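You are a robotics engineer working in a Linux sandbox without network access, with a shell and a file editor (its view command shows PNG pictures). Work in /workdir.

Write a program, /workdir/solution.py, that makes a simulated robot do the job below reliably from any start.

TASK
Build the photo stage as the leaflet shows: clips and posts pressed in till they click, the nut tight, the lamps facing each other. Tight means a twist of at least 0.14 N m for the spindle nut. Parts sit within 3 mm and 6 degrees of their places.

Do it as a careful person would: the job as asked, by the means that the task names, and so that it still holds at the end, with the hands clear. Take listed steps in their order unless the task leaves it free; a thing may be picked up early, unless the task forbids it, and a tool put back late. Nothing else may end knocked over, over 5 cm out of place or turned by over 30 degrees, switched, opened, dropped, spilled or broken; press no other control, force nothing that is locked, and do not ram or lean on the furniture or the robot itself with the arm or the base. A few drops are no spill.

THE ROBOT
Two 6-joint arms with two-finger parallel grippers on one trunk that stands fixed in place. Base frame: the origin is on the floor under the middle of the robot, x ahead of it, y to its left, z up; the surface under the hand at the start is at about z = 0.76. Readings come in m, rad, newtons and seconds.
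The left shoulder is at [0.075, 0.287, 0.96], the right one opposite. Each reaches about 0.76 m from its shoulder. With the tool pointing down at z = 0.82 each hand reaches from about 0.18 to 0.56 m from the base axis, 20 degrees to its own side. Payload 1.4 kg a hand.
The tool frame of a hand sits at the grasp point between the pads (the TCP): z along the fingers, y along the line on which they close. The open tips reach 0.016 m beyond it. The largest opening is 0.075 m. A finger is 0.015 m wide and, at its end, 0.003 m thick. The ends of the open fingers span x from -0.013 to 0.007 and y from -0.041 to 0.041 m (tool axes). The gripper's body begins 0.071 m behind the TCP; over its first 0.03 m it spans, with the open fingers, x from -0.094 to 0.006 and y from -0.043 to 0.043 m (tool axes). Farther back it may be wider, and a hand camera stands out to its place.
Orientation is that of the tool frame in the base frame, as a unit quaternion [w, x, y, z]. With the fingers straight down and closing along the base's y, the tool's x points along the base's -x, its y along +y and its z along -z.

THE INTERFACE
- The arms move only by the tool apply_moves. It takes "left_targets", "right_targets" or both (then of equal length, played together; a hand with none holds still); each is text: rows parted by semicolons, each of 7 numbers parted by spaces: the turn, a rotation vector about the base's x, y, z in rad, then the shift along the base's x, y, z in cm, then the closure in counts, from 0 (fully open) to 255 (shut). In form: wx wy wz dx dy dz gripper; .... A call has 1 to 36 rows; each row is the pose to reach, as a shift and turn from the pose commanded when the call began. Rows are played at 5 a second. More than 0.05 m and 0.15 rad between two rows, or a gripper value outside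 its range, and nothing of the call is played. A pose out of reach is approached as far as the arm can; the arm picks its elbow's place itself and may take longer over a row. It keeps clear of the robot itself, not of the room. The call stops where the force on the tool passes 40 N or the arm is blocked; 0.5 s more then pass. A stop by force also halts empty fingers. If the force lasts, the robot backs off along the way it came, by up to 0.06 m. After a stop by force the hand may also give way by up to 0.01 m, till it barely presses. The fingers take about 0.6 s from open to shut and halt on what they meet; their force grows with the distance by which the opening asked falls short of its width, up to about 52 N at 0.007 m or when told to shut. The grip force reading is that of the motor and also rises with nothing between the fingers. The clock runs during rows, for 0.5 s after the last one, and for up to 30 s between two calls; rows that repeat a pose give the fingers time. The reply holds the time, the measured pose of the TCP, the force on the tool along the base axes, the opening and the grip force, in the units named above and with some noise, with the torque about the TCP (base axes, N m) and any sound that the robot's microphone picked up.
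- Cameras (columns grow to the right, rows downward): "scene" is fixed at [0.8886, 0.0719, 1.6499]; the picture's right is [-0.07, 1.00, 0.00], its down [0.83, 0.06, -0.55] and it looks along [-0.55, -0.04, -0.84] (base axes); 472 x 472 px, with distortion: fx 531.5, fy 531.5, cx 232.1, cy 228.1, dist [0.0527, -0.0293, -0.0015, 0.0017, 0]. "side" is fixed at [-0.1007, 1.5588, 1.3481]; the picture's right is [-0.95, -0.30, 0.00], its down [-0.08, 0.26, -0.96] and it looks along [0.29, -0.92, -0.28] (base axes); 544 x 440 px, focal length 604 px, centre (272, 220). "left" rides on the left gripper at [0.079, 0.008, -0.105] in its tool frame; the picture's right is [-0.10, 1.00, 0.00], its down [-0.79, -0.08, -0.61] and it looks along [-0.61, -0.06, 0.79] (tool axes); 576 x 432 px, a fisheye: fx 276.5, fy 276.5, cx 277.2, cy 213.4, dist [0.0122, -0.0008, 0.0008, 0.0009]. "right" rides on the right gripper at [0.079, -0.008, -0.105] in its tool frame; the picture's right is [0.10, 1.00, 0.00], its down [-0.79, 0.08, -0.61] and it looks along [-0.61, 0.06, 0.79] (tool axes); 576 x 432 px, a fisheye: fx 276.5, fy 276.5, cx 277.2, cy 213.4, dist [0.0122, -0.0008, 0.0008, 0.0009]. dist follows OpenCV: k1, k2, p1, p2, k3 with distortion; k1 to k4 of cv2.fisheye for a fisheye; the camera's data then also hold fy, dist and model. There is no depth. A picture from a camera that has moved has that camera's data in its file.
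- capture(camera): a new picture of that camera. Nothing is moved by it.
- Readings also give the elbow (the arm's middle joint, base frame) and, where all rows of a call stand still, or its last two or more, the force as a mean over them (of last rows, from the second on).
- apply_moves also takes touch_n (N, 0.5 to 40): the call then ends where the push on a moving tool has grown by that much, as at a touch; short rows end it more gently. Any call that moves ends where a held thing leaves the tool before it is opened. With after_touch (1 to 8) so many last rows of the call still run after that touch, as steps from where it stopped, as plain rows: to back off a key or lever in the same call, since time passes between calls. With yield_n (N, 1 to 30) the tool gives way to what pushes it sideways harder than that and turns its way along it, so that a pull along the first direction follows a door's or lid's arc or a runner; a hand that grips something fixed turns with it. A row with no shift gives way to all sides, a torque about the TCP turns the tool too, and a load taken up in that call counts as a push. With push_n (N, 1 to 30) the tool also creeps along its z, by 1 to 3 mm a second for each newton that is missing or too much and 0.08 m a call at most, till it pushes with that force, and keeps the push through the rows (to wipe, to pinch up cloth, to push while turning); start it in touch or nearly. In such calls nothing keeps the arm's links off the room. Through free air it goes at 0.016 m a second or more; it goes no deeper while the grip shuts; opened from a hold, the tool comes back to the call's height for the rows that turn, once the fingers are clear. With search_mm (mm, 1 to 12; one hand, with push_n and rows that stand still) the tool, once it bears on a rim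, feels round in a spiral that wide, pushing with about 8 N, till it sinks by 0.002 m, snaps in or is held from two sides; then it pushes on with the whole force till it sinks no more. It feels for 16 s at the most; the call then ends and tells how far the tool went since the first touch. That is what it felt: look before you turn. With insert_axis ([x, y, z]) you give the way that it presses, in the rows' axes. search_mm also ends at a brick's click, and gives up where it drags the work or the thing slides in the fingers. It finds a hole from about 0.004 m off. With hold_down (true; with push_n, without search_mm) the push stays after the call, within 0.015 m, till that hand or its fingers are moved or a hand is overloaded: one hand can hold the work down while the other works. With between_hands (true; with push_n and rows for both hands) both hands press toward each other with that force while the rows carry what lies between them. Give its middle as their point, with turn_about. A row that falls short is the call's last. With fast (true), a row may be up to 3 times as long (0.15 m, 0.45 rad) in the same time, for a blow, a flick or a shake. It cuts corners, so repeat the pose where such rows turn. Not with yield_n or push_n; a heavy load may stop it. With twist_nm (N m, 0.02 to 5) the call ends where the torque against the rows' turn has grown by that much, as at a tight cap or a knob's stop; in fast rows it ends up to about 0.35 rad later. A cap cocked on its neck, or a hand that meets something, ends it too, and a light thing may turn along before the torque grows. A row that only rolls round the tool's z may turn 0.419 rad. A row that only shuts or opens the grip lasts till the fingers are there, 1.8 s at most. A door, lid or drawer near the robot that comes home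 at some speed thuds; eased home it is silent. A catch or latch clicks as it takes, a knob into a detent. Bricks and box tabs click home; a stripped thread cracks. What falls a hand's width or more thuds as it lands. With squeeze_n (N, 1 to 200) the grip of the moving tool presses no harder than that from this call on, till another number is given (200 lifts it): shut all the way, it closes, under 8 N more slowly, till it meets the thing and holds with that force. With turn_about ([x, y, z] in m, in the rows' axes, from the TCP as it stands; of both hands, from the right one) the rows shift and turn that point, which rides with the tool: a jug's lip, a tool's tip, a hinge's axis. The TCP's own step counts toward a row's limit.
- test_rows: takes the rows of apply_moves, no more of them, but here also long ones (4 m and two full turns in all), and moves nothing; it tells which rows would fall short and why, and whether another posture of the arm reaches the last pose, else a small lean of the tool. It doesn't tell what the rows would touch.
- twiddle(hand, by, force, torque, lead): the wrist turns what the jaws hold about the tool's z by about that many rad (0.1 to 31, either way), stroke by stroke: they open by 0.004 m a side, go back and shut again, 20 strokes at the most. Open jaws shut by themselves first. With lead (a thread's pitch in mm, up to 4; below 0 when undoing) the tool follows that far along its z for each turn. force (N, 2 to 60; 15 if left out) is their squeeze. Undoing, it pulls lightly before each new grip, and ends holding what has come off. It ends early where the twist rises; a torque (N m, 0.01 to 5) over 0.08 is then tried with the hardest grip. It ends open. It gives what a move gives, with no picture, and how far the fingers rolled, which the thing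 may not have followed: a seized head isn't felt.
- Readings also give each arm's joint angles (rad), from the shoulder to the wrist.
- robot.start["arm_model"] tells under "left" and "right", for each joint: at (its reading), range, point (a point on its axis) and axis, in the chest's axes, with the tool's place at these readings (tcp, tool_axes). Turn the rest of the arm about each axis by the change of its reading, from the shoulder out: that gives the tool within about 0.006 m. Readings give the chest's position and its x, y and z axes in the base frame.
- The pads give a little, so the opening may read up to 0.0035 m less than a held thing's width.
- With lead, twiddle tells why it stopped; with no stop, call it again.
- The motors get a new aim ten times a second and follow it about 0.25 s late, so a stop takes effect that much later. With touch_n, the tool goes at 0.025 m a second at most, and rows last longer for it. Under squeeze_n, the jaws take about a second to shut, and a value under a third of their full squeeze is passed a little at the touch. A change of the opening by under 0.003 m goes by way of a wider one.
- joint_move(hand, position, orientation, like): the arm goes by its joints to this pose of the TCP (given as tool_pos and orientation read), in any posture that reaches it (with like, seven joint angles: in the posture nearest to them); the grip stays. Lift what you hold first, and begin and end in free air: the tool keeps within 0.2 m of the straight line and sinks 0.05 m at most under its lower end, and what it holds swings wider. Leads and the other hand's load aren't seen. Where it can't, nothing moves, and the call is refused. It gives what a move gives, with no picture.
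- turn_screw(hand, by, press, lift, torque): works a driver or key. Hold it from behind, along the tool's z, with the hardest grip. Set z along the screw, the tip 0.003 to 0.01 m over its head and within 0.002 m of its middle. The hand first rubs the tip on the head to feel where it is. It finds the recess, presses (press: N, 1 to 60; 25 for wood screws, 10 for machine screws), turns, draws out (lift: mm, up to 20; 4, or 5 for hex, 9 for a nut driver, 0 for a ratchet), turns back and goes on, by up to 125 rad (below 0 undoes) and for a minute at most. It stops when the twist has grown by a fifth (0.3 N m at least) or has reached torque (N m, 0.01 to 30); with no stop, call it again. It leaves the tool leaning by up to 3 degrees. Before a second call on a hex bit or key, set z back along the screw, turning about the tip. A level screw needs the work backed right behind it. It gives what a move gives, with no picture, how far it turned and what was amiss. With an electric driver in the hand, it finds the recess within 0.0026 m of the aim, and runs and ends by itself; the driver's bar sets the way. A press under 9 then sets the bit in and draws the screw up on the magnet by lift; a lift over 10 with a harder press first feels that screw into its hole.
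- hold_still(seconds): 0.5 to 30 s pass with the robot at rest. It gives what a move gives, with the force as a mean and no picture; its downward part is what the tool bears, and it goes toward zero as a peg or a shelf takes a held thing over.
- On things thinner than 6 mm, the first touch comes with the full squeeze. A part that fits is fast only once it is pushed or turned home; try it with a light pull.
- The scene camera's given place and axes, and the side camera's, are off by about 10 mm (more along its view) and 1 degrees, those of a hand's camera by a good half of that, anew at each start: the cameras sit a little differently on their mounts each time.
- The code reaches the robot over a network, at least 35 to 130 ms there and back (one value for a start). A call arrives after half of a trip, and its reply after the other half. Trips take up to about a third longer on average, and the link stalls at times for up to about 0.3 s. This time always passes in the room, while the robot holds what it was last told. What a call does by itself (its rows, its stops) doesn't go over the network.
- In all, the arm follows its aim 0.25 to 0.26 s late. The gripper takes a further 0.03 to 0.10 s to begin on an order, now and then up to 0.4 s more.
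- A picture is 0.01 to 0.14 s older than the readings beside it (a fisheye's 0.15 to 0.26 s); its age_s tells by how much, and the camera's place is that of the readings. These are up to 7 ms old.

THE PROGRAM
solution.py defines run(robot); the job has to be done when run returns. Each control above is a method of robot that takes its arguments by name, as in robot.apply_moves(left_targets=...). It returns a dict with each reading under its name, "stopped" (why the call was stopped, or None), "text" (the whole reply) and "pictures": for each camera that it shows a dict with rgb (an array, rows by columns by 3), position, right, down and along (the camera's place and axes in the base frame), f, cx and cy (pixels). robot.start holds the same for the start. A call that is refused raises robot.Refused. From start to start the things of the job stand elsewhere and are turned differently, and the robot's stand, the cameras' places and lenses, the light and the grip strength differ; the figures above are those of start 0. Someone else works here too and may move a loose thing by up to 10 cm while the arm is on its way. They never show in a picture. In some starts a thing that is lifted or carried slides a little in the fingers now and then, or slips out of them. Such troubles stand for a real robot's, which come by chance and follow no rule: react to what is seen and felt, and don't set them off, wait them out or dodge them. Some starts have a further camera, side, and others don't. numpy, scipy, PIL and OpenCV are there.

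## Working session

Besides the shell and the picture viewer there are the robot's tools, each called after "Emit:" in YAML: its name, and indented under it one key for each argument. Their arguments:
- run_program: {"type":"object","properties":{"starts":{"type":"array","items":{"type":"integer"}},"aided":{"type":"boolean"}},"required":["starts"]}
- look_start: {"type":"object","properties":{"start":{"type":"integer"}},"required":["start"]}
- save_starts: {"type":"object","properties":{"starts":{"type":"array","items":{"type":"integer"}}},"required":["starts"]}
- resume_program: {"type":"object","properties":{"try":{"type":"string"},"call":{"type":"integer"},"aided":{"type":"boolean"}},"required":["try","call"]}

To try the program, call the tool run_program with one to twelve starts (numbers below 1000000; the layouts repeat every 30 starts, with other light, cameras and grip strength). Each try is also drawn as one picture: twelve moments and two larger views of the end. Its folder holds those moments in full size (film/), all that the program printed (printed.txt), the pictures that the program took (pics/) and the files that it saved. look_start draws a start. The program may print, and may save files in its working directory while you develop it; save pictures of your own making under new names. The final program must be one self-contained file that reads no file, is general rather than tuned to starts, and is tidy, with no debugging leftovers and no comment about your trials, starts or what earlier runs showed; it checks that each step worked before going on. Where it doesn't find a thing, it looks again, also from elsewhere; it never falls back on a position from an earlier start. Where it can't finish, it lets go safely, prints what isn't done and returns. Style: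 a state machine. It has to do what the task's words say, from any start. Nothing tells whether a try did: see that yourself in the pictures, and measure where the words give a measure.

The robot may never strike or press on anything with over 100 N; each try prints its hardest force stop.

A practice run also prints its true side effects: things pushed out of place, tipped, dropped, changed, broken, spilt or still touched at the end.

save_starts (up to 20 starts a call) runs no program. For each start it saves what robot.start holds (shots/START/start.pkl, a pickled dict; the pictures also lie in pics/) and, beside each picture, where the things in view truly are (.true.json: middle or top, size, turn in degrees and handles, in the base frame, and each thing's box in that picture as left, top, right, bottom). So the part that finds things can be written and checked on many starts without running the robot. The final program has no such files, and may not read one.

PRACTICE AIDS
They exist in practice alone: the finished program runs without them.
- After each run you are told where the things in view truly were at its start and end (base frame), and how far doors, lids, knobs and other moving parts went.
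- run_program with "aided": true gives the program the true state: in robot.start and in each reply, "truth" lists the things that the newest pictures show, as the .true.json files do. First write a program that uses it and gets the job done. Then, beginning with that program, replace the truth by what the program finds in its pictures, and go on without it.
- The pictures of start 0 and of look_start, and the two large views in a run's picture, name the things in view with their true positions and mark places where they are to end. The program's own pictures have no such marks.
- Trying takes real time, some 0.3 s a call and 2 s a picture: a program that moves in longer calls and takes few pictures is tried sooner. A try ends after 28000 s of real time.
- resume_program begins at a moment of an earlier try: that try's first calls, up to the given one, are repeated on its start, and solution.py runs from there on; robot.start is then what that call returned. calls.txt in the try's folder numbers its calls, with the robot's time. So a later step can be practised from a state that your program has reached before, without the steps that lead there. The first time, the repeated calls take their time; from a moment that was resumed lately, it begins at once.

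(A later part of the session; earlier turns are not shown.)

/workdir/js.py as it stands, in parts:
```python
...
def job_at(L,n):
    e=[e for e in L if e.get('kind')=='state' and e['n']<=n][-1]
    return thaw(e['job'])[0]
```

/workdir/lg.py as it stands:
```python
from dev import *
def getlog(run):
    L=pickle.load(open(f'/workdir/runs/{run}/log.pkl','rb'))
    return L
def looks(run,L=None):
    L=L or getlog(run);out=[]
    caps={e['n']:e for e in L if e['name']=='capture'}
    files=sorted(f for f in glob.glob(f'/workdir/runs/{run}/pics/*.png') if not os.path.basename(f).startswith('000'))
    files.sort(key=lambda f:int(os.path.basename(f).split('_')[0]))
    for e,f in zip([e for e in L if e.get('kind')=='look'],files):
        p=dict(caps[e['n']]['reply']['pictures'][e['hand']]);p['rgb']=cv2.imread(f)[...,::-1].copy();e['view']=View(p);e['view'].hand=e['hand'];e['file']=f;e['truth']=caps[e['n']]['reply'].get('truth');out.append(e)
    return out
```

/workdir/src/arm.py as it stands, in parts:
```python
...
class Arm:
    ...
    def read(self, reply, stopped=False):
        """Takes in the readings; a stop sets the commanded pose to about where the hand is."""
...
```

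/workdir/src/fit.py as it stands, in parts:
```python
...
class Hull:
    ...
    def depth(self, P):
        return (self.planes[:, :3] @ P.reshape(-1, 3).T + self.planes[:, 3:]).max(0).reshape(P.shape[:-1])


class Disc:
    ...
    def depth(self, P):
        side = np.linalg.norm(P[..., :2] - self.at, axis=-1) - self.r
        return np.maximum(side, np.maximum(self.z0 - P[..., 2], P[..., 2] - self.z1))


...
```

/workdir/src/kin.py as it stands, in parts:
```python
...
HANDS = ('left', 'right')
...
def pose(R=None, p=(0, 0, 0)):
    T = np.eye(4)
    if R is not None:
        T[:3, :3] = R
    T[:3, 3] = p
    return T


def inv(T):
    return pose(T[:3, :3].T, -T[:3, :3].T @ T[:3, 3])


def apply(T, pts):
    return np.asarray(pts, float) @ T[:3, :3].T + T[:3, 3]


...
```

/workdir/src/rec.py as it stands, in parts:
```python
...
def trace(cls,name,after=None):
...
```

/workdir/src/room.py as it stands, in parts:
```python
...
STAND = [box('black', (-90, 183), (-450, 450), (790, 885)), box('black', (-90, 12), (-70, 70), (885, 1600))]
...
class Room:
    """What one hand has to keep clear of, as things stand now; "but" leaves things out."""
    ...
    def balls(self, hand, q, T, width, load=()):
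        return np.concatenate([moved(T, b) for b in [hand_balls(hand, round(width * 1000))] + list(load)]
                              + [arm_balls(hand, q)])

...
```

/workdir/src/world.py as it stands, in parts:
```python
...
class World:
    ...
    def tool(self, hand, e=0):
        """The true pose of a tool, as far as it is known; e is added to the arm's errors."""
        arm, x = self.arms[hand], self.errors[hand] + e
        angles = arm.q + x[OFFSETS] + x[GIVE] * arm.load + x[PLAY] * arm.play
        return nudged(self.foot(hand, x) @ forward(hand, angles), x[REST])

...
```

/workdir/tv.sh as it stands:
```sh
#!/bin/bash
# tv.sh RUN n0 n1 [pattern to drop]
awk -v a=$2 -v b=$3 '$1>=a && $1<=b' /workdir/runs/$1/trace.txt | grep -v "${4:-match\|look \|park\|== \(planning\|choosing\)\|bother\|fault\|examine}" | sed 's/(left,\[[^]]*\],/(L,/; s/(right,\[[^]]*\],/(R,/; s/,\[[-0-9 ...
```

```bash
cd /workdir; P='look \|way_to\|match\|== \|park\|bother'; W=200 ./tv.sh 015_start10 605 730 "$P" | head -70; echo; W=200 ./tv.sh 015_start13 425 520 "$P" | head -50
```

```text
605 1272 [604] dip (left,0.02007) -> True | [-0.5 1.1 0.2] mm [-0.7 0.2 7.7] 
605 1272 [604] land (left lamp,(0,0)) -> None | [-0.5 1.1 0.2] mm [-0.7 0.2 7.7]
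606 1275 [605] push (L,2,0.003,1.5,12) -> True | [-0.5 1.1 -0.2] mm [ 0. -1. 0.2] 
606 1275 [605] enter (left lamp) -> True | [-0.5 1.1 -0.2] mm [ 0. -1. 0.2]
607 1277 [606] push (L,2,0.002181,0,6) -> True | [-0.5 1.1 -0.2] mm [ 0.4 -1.1 0.1] strain [ 0. 0.43 0.59 -0.06 0. 0. ]
607 1277 [606] slide_home (left lamp) -> True | [-0.5 1.1 -0.2] mm [ 0.4 -1.1 0.1]
607 1277 [586] insert (left lamp) -> None | [-0.5 1.1 -0.2] mm [ 0.4 -1.1 0.1]
612 1282 [612] mistaken (view#612,lamp) -> False 
612 1282 [610] examine (left lamp,map) -> True 
612 1282 [612] fault (left lamp) -> None 
612 1282 [612] fault (left lamp) -> None 
612 1282 [612] plan ([0.3964 0.0594 0.8483],right lamp,None) -> Plan(Opt(left 0.09 w46 z[ 0.0347 0.0038 -0.9994] at [0.3055 0.082 0.7662]), seat, Opt(left 0.00 w46 z[ 0.0005 -0.0349 -0.9994] at [0.396
616 1298 [616] mistaken (view#616,lamp) -> False 
618 1302 [617] reach (left) -> 0.01591 | [ 0.2 -0.4 96.1] mm [-90.8 21.1 -82.3] strain [ 0. 2.44 0.47 -0.56 0. 0. ]
619 1303 [612] grip (lamp,Opt(left 0.09 w46 z[ 0.0347 0.0038 -0.9994] at [0.3055 0.082 0.7662])) RAISED Trouble('the left hand did not get the lamp')
619 1303 TROUBLE the left hand did not get the lamp
621 1306 [621] plan ([0.3964 0.0596 0.8484],right lamp,None) -> Plan(Opt(left 0.87 w46 z[ 0.0367 0.0116 -0.9993] at [0.3056 0.0807 0.766 ]), seat, Opt(left 0.00 w46 z[ 0.0005 -0.035 -0.9994] at [0.396
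624 1308 [624] mistaken (view#624,lamp) -> False 
627 1314 [625] reach (left) -> 0.01536 | [-0.1 -0. 96.3] mm [-88.9 22.8 -82.8] strain [ 0.28 2.04 1.1 -0.56 0. 0. ]
628 1315 [621] grip (lamp,Opt(left 0.87 w46 z[ 0.0367 0.0116 -0.9993] at [0.3056 0.0807 0.766 ])) RAISED Trouble('the left hand did not get the lamp')
628 1315 TROUBLE the left hand did not get the lamp
660 1391 [660] find_board ((view#644,view#647,view#651,view#654,view#657,view#660)) -> None 
660 1391 [640] find_all ((),((lamp)),1,0.06) -> None 
680 1463 [680] find_board ((view#664,view#667,view#671,view#674,view#677,view#680)) -> None 
680 1463 found lamp 0.50 [0.3058 0.0821 0.784 ] z [-0. -0. 1.] x [-0.9922 -0.1248 -0. ]
680 1463 [660] find_all ((),((lamp)),0.8,0.06) -> None 
680 1463 [630] seek (lamp) -> None 
680 1463 [680] plan ([0.3963 0.0592 0.8484],right lamp,None) -> Plan(Opt(left 0.59 w46 z[ 0.0346 0.0044 -0.9994] at [0.3058 0.0821 0.766 ]), seat, Opt(left 0.00 w46 z[ 0.0006 -0.035 -0.9994] at [0.396
683 1501 [683] mistaken (view#683,lamp) -> False 
685 1505 [684] reach (left) -> 0.01702 | [ 0.3 -0.4 95.8] mm [-89.3 22.7 -82.6] strain [ 0. 2.51 0.4 -0.61 0. 0. ]
686 1506 [680] grip (lamp,Opt(left 0.59 w46 z[ 0.0346 0.0044 -0.9994] at [0.3058 0.0821 0.766 ])) RAISED Trouble('the left hand did not get the lamp')
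686 1506 TROUBLE the left hand did not get the lamp
688 1510 [688] plan ([0.3962 0.0593 0.8484],right lamp,None) -> Plan(Opt(left 0.63 w46 z[ 0.0356 0.0125 -0.9993] at [0.3069 0.082 0.7658]), seat, Opt(left 0.00 w46 z[ 0.0005 -0.0351 -0.9994] at [0.396
691 1512 [691] mistaken (view#691,lamp) -> False 
694 1518 [692] reach (left) -> 0.01508 | [-0.1 -0.4 95.7] mm [-89.1 22.4 -82.9] strain [ 0. 2.05 0.96 -0.55 0. 0.01]
695 1519 [688] grip (lamp,Opt(left 0.63 w46 z[ 0.0356 0.0125 -0.9993] at [0.3069 0.082 0.7658])) RAISED Trouble('the left hand did not get the lamp')
695 1519 TROUBLE the left hand did not get the lamp
707 1537 found lamp 0.56 [0.306 0.0819 0.784 ] z [ 0. -0. 1.] x [-0.9947 -0.1032 0. ]
707 1537 [697] seek (lamp) -> None 
707 1537 [707] plan ([0.3962 0.0592 0.8484],right lamp,None) -> Plan(Opt(left 1.14 w46 z[ 0.0347 0.0036 -0.9994] at [0.306 0.0819 0.766 ]), seat, Opt(left 0.00 w46 z[ 0.0005 -0.0351 -0.9994] at [0.396
710 1548 [710] mistaken (view#710,lamp) -> False 
712 1552 [711] reach (left) -> 0.01504 | [ 0.1 -0.1 95.9] mm [-89.7 22.6 -82.5] strain [ 0. 2.01 1.01 -0.52 0. 0. ]
713 1553 [707] grip (lamp,Opt(left 1.14 w46 z[ 0.0347 0.0036 -0.9994] at [0.306 0.0819 0.766 ])) RAISED Trouble('the left hand did not get the lamp')
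713 1553 TROUBLE the left hand did not get the lamp
715 1557 [715] plan ([0.3962 0.0592 0.8485],right lamp,None) -> Plan(Opt(left 1.70 w46 z[ 0.1379 0.0194 -0.9903] at [0.3065 0.0819 0.7659]), seat, Opt(left 0.01 w46 z[ 0.0024 -0.1394 -0.9902] at [0.39
719 1560 [719] mistaken (view#719,lamp) -> False 
723 1567 [720] reach (left) -> 0.001423 | [ 1. -1.3 96.2] mm [-89.2 22.9 -82.4] 
725 1570 [723] close_on (lamp,left,Grasp) -> True width 45.3 of 46.0
725 1570 [715] grip (lamp,Opt(left 1.70 w46 z[ 0.1379 0.0194 -0.9903] at [0.3065 0.0819 0.7659])) -> True 
726 1572 [726] plan ([0.3962 0.0592 0.8485],right lamp,Grasp) -> Plan(Opt(left 0.00 w46 z[ 0.1168 0.0204 -0.9929] at [0.3076 0.0753 0.8108]), seat, Opt(left 0.01 w46 z[ 0.0021 -0.1238 -0.9923] at [0.3
730 1580 [730] mistaken (view#730,lamp) -> False 
730 1580 [728] sight (right lamp,(left)) -> None | [-0.8 -1. 1. ] mm [ 2.6 -2.5 49.1]

425 887 [424] dip (left,0.02902) -> True | [0.7 0.9 0. ] mm [-0.4 0.7 10.8] 
425 887 [424] land (plinth,(0,0)) -> None | [0.7 0.9 0. ] mm [-0.4 0.7 10.8]
426 890 [425] push (L,2,0.003,1.5,12) -> True | [ 0.7 0.8 -0. ] mm [0.9 0.4 1.2] 
426 890 [425] enter (plinth) -> True | [ 0.7 0.8 -0. ] mm [0.9 0.4 1.2]
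427 892 [426] push (L,2,0.003189,0,6) -> True | [ 0.8 0.8 -0. ] mm [0.5 0.3 1.2] strain [ 0. 0.75 0.37 -0.12 0. 0. ]
427 892 [426] slide_home (plinth) -> True | [ 0.8 0.8 -0. ] mm [0.5 0.3 1.2]
427 892 [394] insert (plinth) -> None | [ 0.8 0.8 -0. ] mm [0.5 0.3 1.2]
432 897 [430] examine (plinth,map) -> True 
432 897 [432] fault (plinth) -> None 
432 897 [432] fault (plinth) -> None 
432 897 [432] plan ([0.4618 0.099 0.7772],left clip,None) -> Plan(Opt(right 1.16 w34 z[-0.0687 0.1595 -0.9848] at [ 0.5111 -0.2309 0.77 ]), board, Opt(right 1.29 w34 z[-0.1632 0.0594 -0.9848] at [0.24
443 929 [438] reach (right) -> 0.00102 | [-19.5 88.5 20.6] mm [ 49. -329.3 -7. ] 
445 932 [443] close_on (clip,right,Grasp) -> True width 32.8 of 34.0
445 932 [432] grip (clip,Opt(right 1.16 w34 z[-0.0687 0.1595 -0.9848] at [ 0.5111 -0.2309 0.77 ])) -> True 
446 935 [446] plan ([0.4619 0.0988 0.7772],left clip,Grasp) -> Plan(Opt(right 0.00 w34 z[-0.0745 0.1521 -0.9856] at [ 0.5109 -0.2313 0.8146]), board, Opt(right 1.24 w34 z[-0.1641 0.0597 -0.9846] at [0
451 956 [450] reach (R,0.003) -> 0.001193 | [-53.9 78.4 54.8] mm [-219.7 1.8 6. ] strain [ 0.03 0. 0.75 -0.08 0. 0. ]
452 957 [451] touch_down (right) -> None | [-54. 78.4 55. ] mm [-221.9 2.9 -1.2] strain [ 0. 0. 0.92 -0.12 0. 0. ]
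455 962 [446] put_down (clip) -> None 
455 962 [455] plan ([0.4618 0.0988 0.7772],left clip,None) -> Plan(Opt(left 0.79 w24 z[-0.2198 -0.604 -0.766 ] at [0.24 0.1018 0.7759]), seat, Opt(left 0.44 w24 z[ 0.7658 -0.0113 -0.643 ] at [0.4618 0
464 990 [461] reach (left) -> 0.008141 | [-53.9 77.7 55.3] mm [-220.7 2. -1.3] strain [ 0. 2.41 -0.63 -0.36 0.24 0. ]
465 991 [455] grip (clip,Opt(left 0.79 w24 z[-0.2198 -0.604 -0.766 ] at [0.24 0.1018 0.7759])) RAISED Trouble('the left hand did not get the clip')
465 991 TROUBLE the left hand did not get the clip
468 995 [468] plan ([0.4617 0.0989 0.7772],left clip,None) -> Plan(Opt(left 1.32 w24 z[-0.2403 -0.6744 -0.6981] at [0.241 0.1009 0.7759]), seat, Opt(left 0.28 w24 z[ 0.6944 -0.0103 -0.7195] at [0.4617
473 1003 [472] reach (left) -> 0.01185 | [-52.9 76.7 56.7] mm [-220.6 2.4 -1. ] strain [ 0. 2.18 0. -0.38 0.08 0.1 ]
474 1004 [468] grip (clip,Opt(left 1.32 w24 z[-0.2403 -0.6744 -0.6981] at [0.241 0.1009 0.7759])) RAISED Trouble('the left hand did not get the clip')
474 1004 TROUBLE the left hand did not get the clip
489 1032 found clip 1.20 [0.2453 0.1179 0.7759] z [ 0.3493 0.937 -0. ] x [-0.937 0.3493 -0. ]
489 1032 [477] seek (clip) -> None 
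489 1032 [489] plan ([0.4617 0.0988 0.7771],left clip,None) -> Plan(Opt(left 0.87 w24 z[-0.2245 -0.6023 -0.766 ] at [0.2393 0.1019 0.7759]), seat, Opt(left 0.44 w24 z[ 0.7658 -0.0122 -0.6429] at [0.46
496 1054 [493] reach (left) -> 0.006809 | [-54.1 77.6 55.6] mm [-220.5 2.3 -1.2] strain [ 0. 2.72 -0.43 -0.41 0.07 0. ]
497 1054 [489] grip (clip,Opt(left 0.87 w24 z[-0.2245 -0.6023 -0.766 ] at [0.2393 0.1019 0.7759])) RAISED Trouble('the left hand did not get the clip')
497 1054 TROUBLE the left hand did not get the clip
500 1060 [500] plan ([0.4615 0.0989 0.7771],left clip,None) -> Plan(Opt(left 1.08 w24 z[-0.2105 -0.6026 -0.7697] at [0.2411 0.1012 0.7759]), seat, Opt(left 0.44 w24 z[ 0.7658 -0.0124 -0.643 ] at [0.46
509 1074 [504] reach (left) -> 0.002235 | [-53.7 75.5 56.3] mm [-220.3 1.5 -1.3] strain [0. 0.49 0.37 0. 0.11 0. ]
511 1077 [509] close_on (clip,left,Grasp) -> True width 23.9 of 24.0
511 1077 [500] grip (clip,Opt(left 1.08 w24 z[-0.2105 -0.6026 -0.7697] at [0.2411 0.1012 0.7759])) -> True 
512 1080 [512] plan ([0.4616 0.0989 0.7771],left clip,Grasp) -> Plan(Opt(left 0.00 w24 z[-0.1948 -0.593 -0.7813] at [0.2378 0.102 0.8195]), seat, Opt(left 0.56 w24 z[ 0.7576 -0.0123 -0.6526] at [0.461
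516 1089 [514] sight (left clip,(left)) -> None | [-3.2 1.1 -0.6] mm [ 9.3 -9.3 58.3]
518 1099 [517] watch (right,left clip) -> True 
```

```bash
cd /workdir; cat js.py; cat > w6.py <<'EOF'
from js import *
import re
np.set_printoptions(precision=0,suppress=True,linewidth=220)
for run in sorted(glob.glob('runs/01[45]_*')):
  run=run[5:]; tx=open(f'runs/{run}/trace.txt').read(); L=None
  for n,h,miss,rest in re.findall(r'^(\d+) \d+ +\[\d+\] reach \((\w+),.*-> ([\d.]+) (.*)',tx,re.M):
    if float(miss)<0.005: continue
    L=L or getlog(run); n=int(n)
    try: job=job_at(L,n)
    except Exception as e: print(run,n,'no',e); continue
    w=job.world
    lk=[e for e in L if e.get('kind')=='look' and e['n']<=n][-1]; w.errors=lk['errors']
    for t,x in zip(w.things,lk['things']):
        if t.parent is None and x[2] is None: t.T=x[3]
    for hh in HANDS:
        e=[e for e in L if e.get('kind')=='send' and e['n']<=n and e['hand']==hh][-1]; a=w.arms[hh]; a.aim=e['aim']
        a.read([x for x in L if x['name']=='apply_moves' and x['n']==e['n']][0]['reply'] if any(x['name']=='apply_moves' and x['n']==e['n'] for x in L) else a.reply)
    a=w.arms[h]; T=w.tool(h); room=Room(w,h); B=room.balls(h,a.q,T,a.width); out=[]
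    for name,solids,P in [('stand',STAND,np.eye(4))]+[(t.name,t.solids,w.pose(t)) for t in w.things if t.found and t.parent!=h]:
        d=np.min([s.depth(apply(inv(P),B[:-5,:3]))-B[:-5,3] for s in solids if s.thick],0); i=d.argmin()
        if d[i]<0.025: out.append('%s %.0f at %s r%.0f'%(name,1000*d[i],1000*apply(inv(T),B[i,:3]),1000*B[i,3])+(' top %s'%(1000*apply(inv(T)@P,(0,0,.085))) if name=='post' else '')+(' w%s'%(1000*B[i,:3]) if name=='stand' else ''))
    r=a.reply; print(run,n,h,miss,'w%.0f'%(a.width*1000),'F',T[:3,:3].T@r[h+'_wrist_force'],'M',1000*T[:3,:3].T@r[h+'_ft_torque'],'|','; '.join(out))
EOF
./py w6.py
```

```text
"""job(run,n): the job as frozen at the last state before call n"""
from lg import *
src=open('/workdir/src/rec.py').read()
import io,zlib
REC=[type('R',(),{'start':{}})()]
exec(src[src.index('class Thawer'):src.index('RESUME=')])
def job_at(L,n):
    e=[e for e in L if e.get('kind')=='state' and e['n']<=n][-1]
    return thaw(e['job'])[0]
014_start13 442 left 0.007368 w36 F [ 16.  12. -29.] M [ 1798. -3598.  -385.] | stand 10 at [-85.  37. -81.] r12 w[206. 249. 794.]; board 3 at [ -6. -21.  16.] r0; clip 1 at [ -6. -18.  16.] r0
014_start13 1248 right 0.006241 w60 F [  7.   1. -10.] M [ -411. -1213.  -246.] | lamp 7 at [-18. -30.   3.] r0
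014_start13 1269 right 0.007381 w59 F [ 8. -2. -4.] M [-356. -917. -166.] | lamp 6 at [ -6. -30.  16.] r0
014_start13 1280 right 0.01724 w60 F [  9.  -1. -12.] M [ -656. -1546.  -229.] | lamp 5 at [-13. -30.  -3.] r0
014_start13 1320 right 0.00505 w59 F [ 8. -2. -4.] M [-319. -903. -143.] | board 15 at [-85.  37. -81.] r12; lamp 6 at [-18. -30.   3.] r0
014_start16 785 right 0.007648 w16 F [ 4. -1. -9.] M [ 19. -42.  98.] | backdrop 2 at [-25.   8. -18.] r0
014_start16 790 right 0.02448 w17 F [  5.   4. -16.] M [ 78. -78.  -6.] | backdrop -2 at [-52.   7. -81.] r12
014_start16 806 right 0.01038 w17 F [-0.  2. -0.] M [ 16. -69.   6.] | backdrop 1 at [  6.   8. -27.] r0
014_start19 549 right 0.02022 w60 F [-0. -7. -7.] M [-149.   80.  -38.] | lamp -1 at [  6. -30.   3.] r0
014_start19 578 right 0.01301 w48 F [-3. -1. -8.] M [-212.   18.  158.] | lamp -3 at [ 6. 24.  8.] r0
014_start24 401 left 0.006802 w46 F [1. 0. 0.] M [44.  7. 23.] | base 17 at [ -3. -23.   8.] r0; ring 19 at [  6. -26.  16.] r0; platter 3 at [  6. -23.  16.] r0; nut 7 at [ -3. -23.   8.] r0
014_start24 437 left 0.005544 w46 F [ 4.  4. -2.] M [24. 36. -1.] | base 17 at [ 6. 23. 16.] r0; platter 11 at [ 6. 26. 16.] r0; nut 7 at [ 6. 23. 16.] r0
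014_start24 455 left 0.00985 w46 F [ 3.  3. -1.] M [  38.  -31. -107.] | base 14 at [ -6. -23.  16.] r0; ring 16 at [  6. -26.  16.] r0; platter 2 at [  0. -23.  16.] r0; nut 5 at [ -6. -23.  16.] r0
014_start24 521 left 0.006207 w46 F [ 0.  1. -1.] M [-2. 43. 68.] | base 17 at [  6. -23.  16.] r0; ring 17 at [  6. -26.  16.] r0; platter 3 at [  6. -23.  16.] r0; nut 8 at [  6. -23.  16.] r0
014_start24 577 left 0.008324 w46 F [-0.  0. -1.] M [-49.  15.  47.] | base 13 at [ 6. 23. 16.] r0; ring 24 at [ 6. 26. 16.] r0; platter 7 at [ 6. 26. 16.] r0; nut 4 at [ 6. 23. 16.] r0
014_start24 1018 left 0.006431 w61 F [ 7. -4. -8.] M [ -441. -1081.   -50.] | base 7 at [-80. -58. -70.] r0; board 12 at [-85. -37. -81.] r12; platter 24 at [ -57.  -39. -157.] r36; lamp 6 at [ -4.  30. -18.] r0
014_start24 1030 left 0.005182 w60 F [  5.  -2. -10.] M [ -679. -1244.  -160.] | base 9 at [-80. -57. -70.] r0; board 12 at [-85.  37. -81.] r12; lamp 5 at [ 6. 30. 16.] r0
014_start24 1176 left 0.01682 w23 F [ -1.   3. -10.] M [110.  99. -31.] | blue 5 at [  6. -12.  16.] r0
015_start10 618 left 0.01591 w59 F [  3.   3. -10.] M [ 496. -945.  -92.] | stand 12 at [  86.    8. -114.] r22 w[213.  78. 919.]; board 24 at [  6. -32.  16.] r0; post 16 at [-73. -29. -60.] r0 top [-92. -34. -51.]; lamp 4 at [ -6. -30.  16.] r0
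015_start10 627 left 0.01536 w60 F [  4.   3. -15.] M [  637. -1583.  -249.] | stand 12 at [  86.    8. -114.] r22 w[216.  80. 919.]; board 25 at [  6. -33.  16.] r0; post 13 at [-73. -30. -60.] r0 top [-89. -34. -51.]; lamp 4 at [  6. -30.  16.] r0
015_start10 685 left 0.01702 w60 F [  4.   5. -13.] M [  701. -1175.  -275.] | stand 13 at [  86.    8. -114.] r22 w[215.  81. 920.]; board 25 at [  6. -33.  16.] r0; post 15 at [-73. -30. -60.] r0 top [-90. -37. -51.]; lamp 1 at [  6. -30.  16.] r0
015_start10 694 left 0.01508 w59 F [  4.   5. -16.] M [  867. -1731.  -234.] | stand 11 at [  86.    8. -114.] r22 w[215.  80. 918.]; board 24 at [  6. -32.  16.] r0; post 13 at [-73. -29. -60.] r0 top [-90. -34. -51.]; lamp 4 at [  6. -30.  16.] r0
015_start10 712 left 0.01504 w60 F [  4.   4. -16.] M [  747. -1689.  -208.] | stand 12 at [  86.    8. -114.] r22 w[217.  79. 919.]; base 24 at [-23. -36.  -3.] r0; board 25 at [  6. -33.  16.] r0; post 12 at [-73. -30. -60.] r0 top [-88. -34. -51.]; lamp 5 at [-18. -30.   3.] r0
015_start13 464 left 0.008141 w37 F [ 13.   8. -15.] M [  917. -2119.  -109.] | base 10 at [-41. -37. -37.] r0; board 8 at [-6. 21. 16.] r0; clip 5 at [-10. -18.   3.] r0
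015_start13 473 left 0.01185 w37 F [ 11.   5. -15.] M [  818. -1918.   -30.] | base 10 at [-41. -37. -37.] r0; board 15 at [-85. -37. -81.] r12; clip 6 at [-13. -18.   8.] r0; backdrop 23 at [ -23.   -9. -191.] r36
015_start13 496 left 0.006809 w37 F [ 11.  10. -18.] M [ 1145. -2290.  -201.] | base 11 at [-41. -37. -37.] r0; board 6 at [ -6. -21.  16.] r0; clip 5 at [-13. -18.   8.] r0
015_start27 454 left 0.01008 w38 F [  9.   8. -16.] M [  955. -2014.  -381.] | board 9 at [ -6. -22.  16.] r0; clip 2 at [ -6. -19.  16.] r0
015_start27 465 left 0.005269 w37 F [  9.  10. -17.] M [ 1145. -2122.  -539.] | board 5 at [ -6. -21.  16.] r0; clip 2 at [-10. -19.  12.] r0
015_start7 466 left 0.01891 w37 F [ 12.   6. -18.] M [  985. -2329.  -255.] | base 23 at [-41. -37. -37.] r0; board 14 at [-85. -37. -81.] r12; clip 6 at [-6. 18. 16.] r0; backdrop 5 at [ -20.   -4. -191.] r36
015_start7 484 left 0.02576 w37 F [ 14.   8. -19.] M [ 1121. -2590.  -221.] | base 21 at [-35. -40. -48.] r0; board 14 at [-85. -37. -81.] r12; clip 6 at [-18.  18.   3.] r0; backdrop 6 at [ -19.   -4. -190.] r36
015_start7 493 left 0.01854 w37 F [ 15.  11. -21.] M [ 1399. -2855.  -393.] | base 24 at [-35. -40. -48.] r0; board 15 at [-85. -37. -81.] r12; clip 4 at [-13. -18.   8.] r0; backdrop 6 at [ -20.   -4. -191.] r36
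015_start7 512 left 0.02258 w38 F [ 13.   8. -18.] M [  960. -2261.  -194.] | base 24 at [-35. -41. -48.] r0; board 14 at [-85. -37. -81.] r12; clip 6 at [-10.  19.  12.] r0; backdrop 3 at [ -19.   -5. -190.] r36
015_start7 524 left 0.005358 w37 F [ 12.   9. -14.] M [  850. -2010.  -283.] | base 22 at [-35. -40. -48.] r0; board 6 at [-6. 21. 16.] r0; clip 4 at [  6. -19.  16.] r0; backdrop 21 at [ -24.   -3. -195.] r36
```

```bash
cd /workdir; ls; wc -l src/*.py; nproc; free -g
```

```text
aa.py
build.sh
calls.py
cr.py
cr2.py
crop.py
d1.py
dev.py
ed.py
fake.py
g1.pkl
g1.py
g10.py
g11.py
g2.py
g3.py
g4.py
g5.py
g6.pkl
g6.py
g7.py
g8.pkl
g8.py
g9.py
h1.py
h2.py
h3.py
js.py
k1.py
lg.py
lm.py
log.pkl
lq.py
m2.py
mkres.py
mont.py
n1.py
ov.py
p1.py
p2.py
pd.py
pics
plot.py
pp.py
py
q1.py
q2.py
q3.py
q4.py
qq.py
r1.py
r2.py
r3.py
r4.py
runs
sh.py
shots
sl.py
solution.py
src
src_bak1
src_bak2
src_bak3
src_bak4
src_bak5
src_old
st.py
start0
sub.py
sv.py
t1.py
t2.py
t3.py
tb.py
tm.py
tt.py
tv.sh
u1.py
u2.py
u3.py
u4.py
u5.py
u6.py
u7.py
v
w1.py
w2.py
w3.py
w4.py
w5.py
w6.py
   166 src/arm.py
   247 src/body.py
    80 src/cam.py
    47 src/e1.py
    49 src/e2.py
   103 src/e3.py
    31 src/e4.py
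    81 src/e5.py
    71 src/e6.py
    59 src/find.py
   308 src/fit.py
   372 src/fitter.py
   157 src/ground.py
   247 src/job.py
   198 src/kin.py
   164 src/parts.py
   325 src/plan.py
   135 src/rec.py
   141 src/room.py
   198 src/search.py
    33 src/seats.py
   148 src/skills.py
    10 src/state.py
   105 src/survey.py
   170 src/world.py
  3645 total
2
               total        used        free      shared  buff/cache   available
Mem:               3           0           2           0           0           3
Swap:              0           0           0
```

```bash
cd /workdir; cat src/arm.py src/room.py
```

```text
# ---------------------------------------------------------------- driving a soft arm
# A joint moves only once its aim leads it by its friction, which grows with its load.
# Tables of friction hold the lead (rad) for turning ahead, then for turning back.

FRICTION = np.array([[7, 6, 6, 19, 16, 15.5], [7.3, 9, 8, 18, 16.5, 15.5]]) / 1000
FRICTION_PER_NM = np.array([[0, 1.9, 1.9, 3, 0, 0], [0, 2.7, 2.7, 8, 0, 0]]) / 1000
STIFFNESS = np.array([80.0, 80.0, 80.0, 10.0, 10.0, 10.0])
EASY = np.array([0.7, 0.0, 0.0, 0.6, 0.7, 0.7])
OPENING, EMPTY = 0.075, 0.0005


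class Trouble(Exception):
    """A step that did not work out."""


class Arm:
    """Sends joint aims as rows, and leads each joint by as much as its friction holds it back."""

    def __init__(self, robot, hand):
        self.robot, self.hand = robot, hand
        self.friction = FRICTION.copy()
        self.grip, self.aim, self.heard, self.mate = 0, None, [], None
        self.read(robot.start, True)

    def band(self, q):
        return self.friction + FRICTION_PER_NM * np.abs(weight_torque(self.hand, q))

    def read(self, reply, stopped=False):
        """Takes in the readings; a stop sets the commanded pose to about where the hand is."""
        hand = self.hand
        q = joints_of(hand, reply[hand + '_joint angles'])
        weights = np.r_[[0.4] * 3, [4.0] * 3][:, None]
        J = jacobian(hand, q) * weights
        miss = offset(read_pose(reply, hand), forward(hand, q)) * weights[:, 0]
        self.q = q + np.linalg.solve(J.T @ J + np.eye(6), J.T @ miss)
        if stopped:
            self.aim = self.q
        self.width = reply[hand + '_width']
        self.reply = reply
        lag, (ahead, back) = self.aim - self.q, self.band(self.q)
        self.play = np.clip(lag / np.array([0.005, 0.025, 0.02, 0.02, 0.012, 0.012]), -1, 1)
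        self.strain = lag - np.clip(lag, -1.2 * back, 1.2 * ahead)
        self.load = weight_torque(hand, self.q) - STIFFNESS * self.strain

    def anchor(self):
        """Makes the commanded pose known by asking for the present one."""
        T = forward(self.hand, self.q)
        x, y, z, w = Rotation.from_matrix(T[:3, :3]).as_quat()
        try:
            reply = self.robot.joint_move(hand=self.hand, position=T[:3, 3].tolist(), orientation=[w, x, y, z])
        except self.robot.Refused:
            return
        self.aim = self.q
        self.take_in(reply, bool(reply['stopped']))

    def take_in(self, reply, stopped):
        self.heard += [reply['heard']] if reply.get('heard') else []
        self.read(reply, stopped)
        self.mate.read(reply, stopped)

    def send(self, aims, grip=None, **options):
        """Plays joint aims, one a row; tells whether they ran to their end."""
        self.grip = self.grip if grip is None else grip
        steps, last = [], self.aim
        for aim in aims:
            aim = np.clip(aim, Q_LOW, Q_HIGH)
            aim[2] = max(aim[2], FORE_RISE + 0.1)
            far, turn = gap(forward(self.hand, last), forward(self.hand, aim))
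            n = int(max(far / 0.04, turn / 0.13)) + 1
            steps += [last + (aim - last) * (i + 1) / n for i in range(n)]
            last = aim
        for i in range(0, len(steps), 36):
            start = forward(self.hand, self.aim)
            rows = [offset(forward(self.hand, q), start) * [1, 1, 1, 100, 100, 100] for q in steps[i:i + 36]]
            text = ';'.join(' '.join('%.6f' % v for v in row) + ' %d' % self.grip for row in rows)
            reply = self.robot.apply_moves(**{self.hand + '_targets': text}, **options)
            self.aim = steps[i:i + 36][-1]
            self.take_in(reply, bool(reply['stopped']))
            if reply['stopped'] or any('out of reach' in key for key in reply):
                self.anchor()
                self.mate.anchor()
                return False
        return True

    def lead(self, goals):
        """The aims that bring the joints through these angles."""
        at, aim, aims = self.q, self.aim - self.strain, []
        for goal in goals:
            moves, (ahead, back) = np.abs(goal - at) > 0.0006, self.band(goal)
            aim = np.where(moves, goal + np.where(goal > at, ahead, -back), aim)
            at = np.where(moves, goal, at)
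            aims.append(aim)
        return aims

    def note_friction(self, side, joints, gain):
        """Learns from the lag at which joints have come to rest."""
        lag = (self.aim - self.q) * (1 - 2 * side)
        self.friction[side] += gain * joints * np.clip(lag - self.band(self.q)[side], -0.008, 0.008)
        self.friction = np.clip(self.friction, FRICTION - [0.004, *[0.008] * 5], FRICTION + 0.008)

    def follow(self, goals, grip=None):
        """Goes through joint angles in free air."""
        way, aims = goals[-1] - ([self.q] + goals)[max(0, len(goals) - 5)], self.lead(goals)
        if not self.send(aims + aims[-1:], grip):
            return False
        for side in (0, 1):
            self.note_friction(side, way * (1 - 2 * side) > 0.012, 0.15)
        return True

    def easy_aim(self, q):
        """The aim at which the joints rest at q well within their friction, their play always to the same side."""
        ahead, back = self.band(q)
        return q + (ahead - back) / 2 + EASY * (ahead + back) / 2

    def ease(self):
        """Takes all strain off the joints."""
        n = 2 + int(np.abs(self.strain).max() / 0.04)
        goal = self.easy_aim(self.q)
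        return self.send([self.aim + (goal - self.aim) * (i + 1) / n for i in range(n)])

    def swing(self, goal, joints):
        """Brings some joints to their goals with a short run-up, always from the same side; the others rest."""
        goal = np.where(joints, goal, self.q)
        (ahead, back), rest = self.band(goal), self.easy_aim(goal)
        run = np.array([0.006, 0.008, 0.008, 0.012, 0.012, 0.012])
        start = np.minimum(goal - run, self.q)
        first = np.where(start < self.q, start - back, self.aim)
        aims = [first, first] + [goal + ahead - (goal - start) * s for s in (0.8, 0.35, 0.08, 0, 0)]
        if not self.send([np.where(joints, aim, rest) for aim in aims]):
            return False
        self.note_friction(0, joints, 0.25)
        return self.send([self.easy_aim(self.q)])

    def dip(self, angle, pace):
        """Turns the shoulder's pitch alone, which takes the hand down (or up) on an arc."""
        ahead, back = self.band(self.q)[:, 1]
        n = int(abs(angle) / pace) + 2
        aims = np.tile(self.aim, (n + 2, 1))
        aims[:, 1] = self.q[1] + (ahead if angle > 0 else -back) + angle * np.minimum(np.arange(n + 2) / n, 1)
        return self.send(list(aims))

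    def rest(self, rows=2):
        return self.send([self.aim] * rows)

    def open_to(self, width):
        self.send([self.aim] * 2, counts(width))
        for _ in range(2):
            if self.width < width - 0.004:
                self.rest()

    def shut(self, force):
        self.send([self.aim] * 6, 255, squeeze_n=force)
        for _ in range(3):
            width = self.width
            self.rest(1)
            if abs(self.width - width) < 0.0005:
                break

    def clicked(self):
        return any(word in sound for sound in self.heard for word in ('snap', 'click'))


def counts(width):
    return int(round(255 * np.clip(1 - width / OPENING, 0, 1)))


# ---------------------------------------------------------------- keeping clear

# the robot's stand, with the berth that the arms keep round it
STAND = [box('black', (-90, 183), (-450, 450), (790, 885)), box('black', (-90, 12), (-70, 70), (885, 1600))]
STAND += [Disc('black', 48, 860, 1000, (60, y)) for y in (-300, 300)]
RAISE = np.array([0, -1.0, 0, 1.0, 0, 0])


@functools.lru_cache(None)
def hand_balls(hand, width):
    """Balls (x, y, z, radius) that fill a hand, in its tool frame; the width is in mm."""
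    balls = []
    for z in (16, 12, 8, 3, -3, -10, -18, -27, -37, -48, -60, -70):
        back, thick = max(-6 - (16 - z) * 0.885, -80), np.interp(z, (-70, -44, -14, 16), (27, 21, 8.5, 2.8))
        for x in np.linspace(back, 6.3, int((6.3 - back) / (6 + (16 - z) / 11)) + 1):
            balls += [(x, s * (width / 2 + y), z, 0) for s in (-1, 1) for y in (0, thick)]
    balls += [(x, y, -81, 12.5) for x in np.linspace(-85, -3, 6) for y in np.linspace(-37, 37, 6)]
    balls += [(-44, 0, z, 35) for z in (-110, -138, -166)] + [(x, 0, -116, 10) for x in range(-5, 75, 15)]
    balls.append((86, 8 * SIDE[hand], -114, 22))
    return np.array(balls) / 1000


def moved(T, balls):
    return np.c_[apply(T, balls[:, :3]), balls[:, 3]]


def balls_gap(A, B):
    return (cdist(A[:, :3], B[:, :3]) - A[:, 3:] - B[:, 3]).min()


def arms_gap(A, B):
    """The gap between the balls of two arms; the robot keeps a wide berth round its long links, the last ten balls."""
    gaps = cdist(A[:, :3], B[:, :3]) - A[:, 3:] - B[:, 3]
    return min(gaps.min(), min(gaps[-10:].min(), gaps[:, -10:].min()) - 0.04)


def arm_balls(hand, q):
    """Balls along the wrist and the forearm, then five along the upper arm."""
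    P, axes, _ = chain(hand, q)
    links = [[P[4] + 0.04 * axes[4], (P[3] + P[4]) / 2], np.linspace(P[3], P[2], 6)[:-1], np.linspace(P[2], P[1], 6)[:-1]]
    return np.c_[np.concatenate(links), np.full(12, 0.036)]


class Room:
    """What one hand has to keep clear of, as things stand now; "but" leaves things out."""

    def __init__(self, world, hand, but=(), other=True):
        self.world, self.hand = world, hand
        bodies = [(STAND, np.eye(4))]
        bodies += [(t.solids, world.pose(t)) for t in world.things if t.found and t.parent != hand and t not in but]
        self.solids = [(s, inv(T)) for solids, T in bodies for s in solids if s.thick]
        self.middles = np.array([apply(inv(T), s.middle) for s, T in self.solids])
        self.sizes = np.array([s.size for s, _ in self.solids])
        self.load = [np.pad(apply(t.T, t.kind.skin), ((0, 0), (0, 1))) for t in world.things
                     if t.found and t.parent == hand and t not in but]
        self.other = None
        if other:
            mate = world.arms[OTHER[hand]]
            self.other = self.balls(mate.hand, mate.q, world.tool(mate.hand), mate.width)

    def balls(self, hand, q, T, width, load=()):
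        return np.concatenate([moved(T, b) for b in [hand_balls(hand, round(width * 1000))] + list(load)]
                              + [arm_balls(hand, q)])

    def clearance(self, q, width, T=None, far=0.03):
        """The least gap between the hand with its load and anything else, up to far."""
        T = self.world.rough_tool(self.hand, q) if T is None else T
        balls = self.balls(self.hand, q, T, width, self.load)
        P, r = balls[:-5, :3], balls[:-5, 3]
        least = min(far, (P[:, 2] - r).min() - TABLE, balls_gap(balls[:-12], balls[-5:]))
        near = cdist(self.middles, P) - r - self.sizes[:, None] < least
        for i in np.flatnonzero(near.any(1)):
            solid, into = self.solids[i]
            least = min(least, (solid.depth(apply(into, P[near[i]])) - r[near[i]]).min())
        if self.other is not None and balls_gap(balls[::-3], self.other[::-3]) < 0.12 + far:
            least = min(least, arms_gap(balls, self.other) - 0.003)
        return least

    @staticmethod
    def all_along(a, b, test):
        """Whether a test holds all the way from some joint angles to others."""
        n = int(np.abs((b - a) * [0.6, 0.6, 0.5, 0.3, 0.25, 0.15]).sum() / 0.02) + 2
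        return test(b) and all(test(a + (b - a) * i / n) for i in sorted(range(1, n), key=lambda i: -(i & -i)))

    def route(self, a, b, width, berth):
        """Corners of a free way between two sets of joint angles, or None. It may be as tight as its ends are,
        but away from them it widens to the berth if it can."""
        ends = []
        for q in (a, b):
            room = self.clearance(q, width)
            ends.append((self.world.rough_tool(self.hand, q), min(0.8 * room, 0.02) if room > 0 else 1.3 * room - 0.001))

        def roomy(q):
            T = self.world.rough_tool(self.hand, q)
            need = min([berth] + [least + widening * np.dot(gap(T, end), (1, 0.1)) for end, least in ends])
            return self.clearance(q, width, T, berth) >= need

        for widening, tries in ((0.25, 150), (0.1, 200), (0.03, 200), (0.0, 500)):
            way = grow(a, b, lambda p, q: leeway(q) > -0.03 and self.all_along(p, q, roomy), tries)
            if way:
                return way
        return None


def grow(a, b, free, tries):
    """Grows trees of free moves from two sets of joint angles, first upward and then by chance, till they meet."""
    if free(a, b):
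        return [a, b]
    trees = [[[q]] + [[q, q + i * RAISE] for i in (0.15, 0.35, 0.6) if free(q, q + i * RAISE)] for q in (a, b)]
    for first, last in sorted(itertools.product(*trees), key=lambda ends: ends[1][-1][3] + ends[0][-1][3]):
        if free(first[-1], last[-1]):
            return first + last[::-1]
    rng = np.random.default_rng(0)
    for i in range(tries):
        tree, others = trees[i % 2], trees[1 - i % 2]
        branch = tree[rng.integers(len(tree))]
        q = branch[-1] + rng.choice([0.1, 0.2, 0.4]) * (rng.normal(0, 1, 6) + 0.4 * RAISE)
        if leeway(q) > 0.03 and free(branch[-1], q):
            tree.append(branch + [q])
            other = min(others, key=lambda way: np.abs(way[-1] - q)[:5].sum())
            if free(q, other[-1]):
                way = (tree[-1] + other[::-1])[::1 - 2 * (i % 2)]
                for k in range(len(way) - 2, 0, -1):
                    if free(way[k - 1], way[k + 1]):
                        del way[k]
                return way
    return None


def viewpoints(world, hand, target, near, far, rng, count, leans=(-0.5, 0.7), aside=0.2):
    """Joint angles and tool poses from which a hand's camera has a point in the free part of its picture."""
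    out = np.arctan2(*(target - shoulder(hand))[1::-1])
    for _ in range(count):
        R = tool_pose((0, 0, 0), out + rng.uniform(-1.8, 1.8), rng.uniform(*leans))[:3, :3] @ rx(rng.uniform(-0.4, 0.4))
        ray = R @ unit([-rng.uniform(0.12, 0.36), rng.uniform(-aside, aside), 1])
        T = pose(R, target - ray * rng.uniform(near, far) - R @ MOUNTS[hand][:3, 3])
        q = world.joints_for(hand, T, False)
        if leeway(q) > 0.08:
            yield q, T
```

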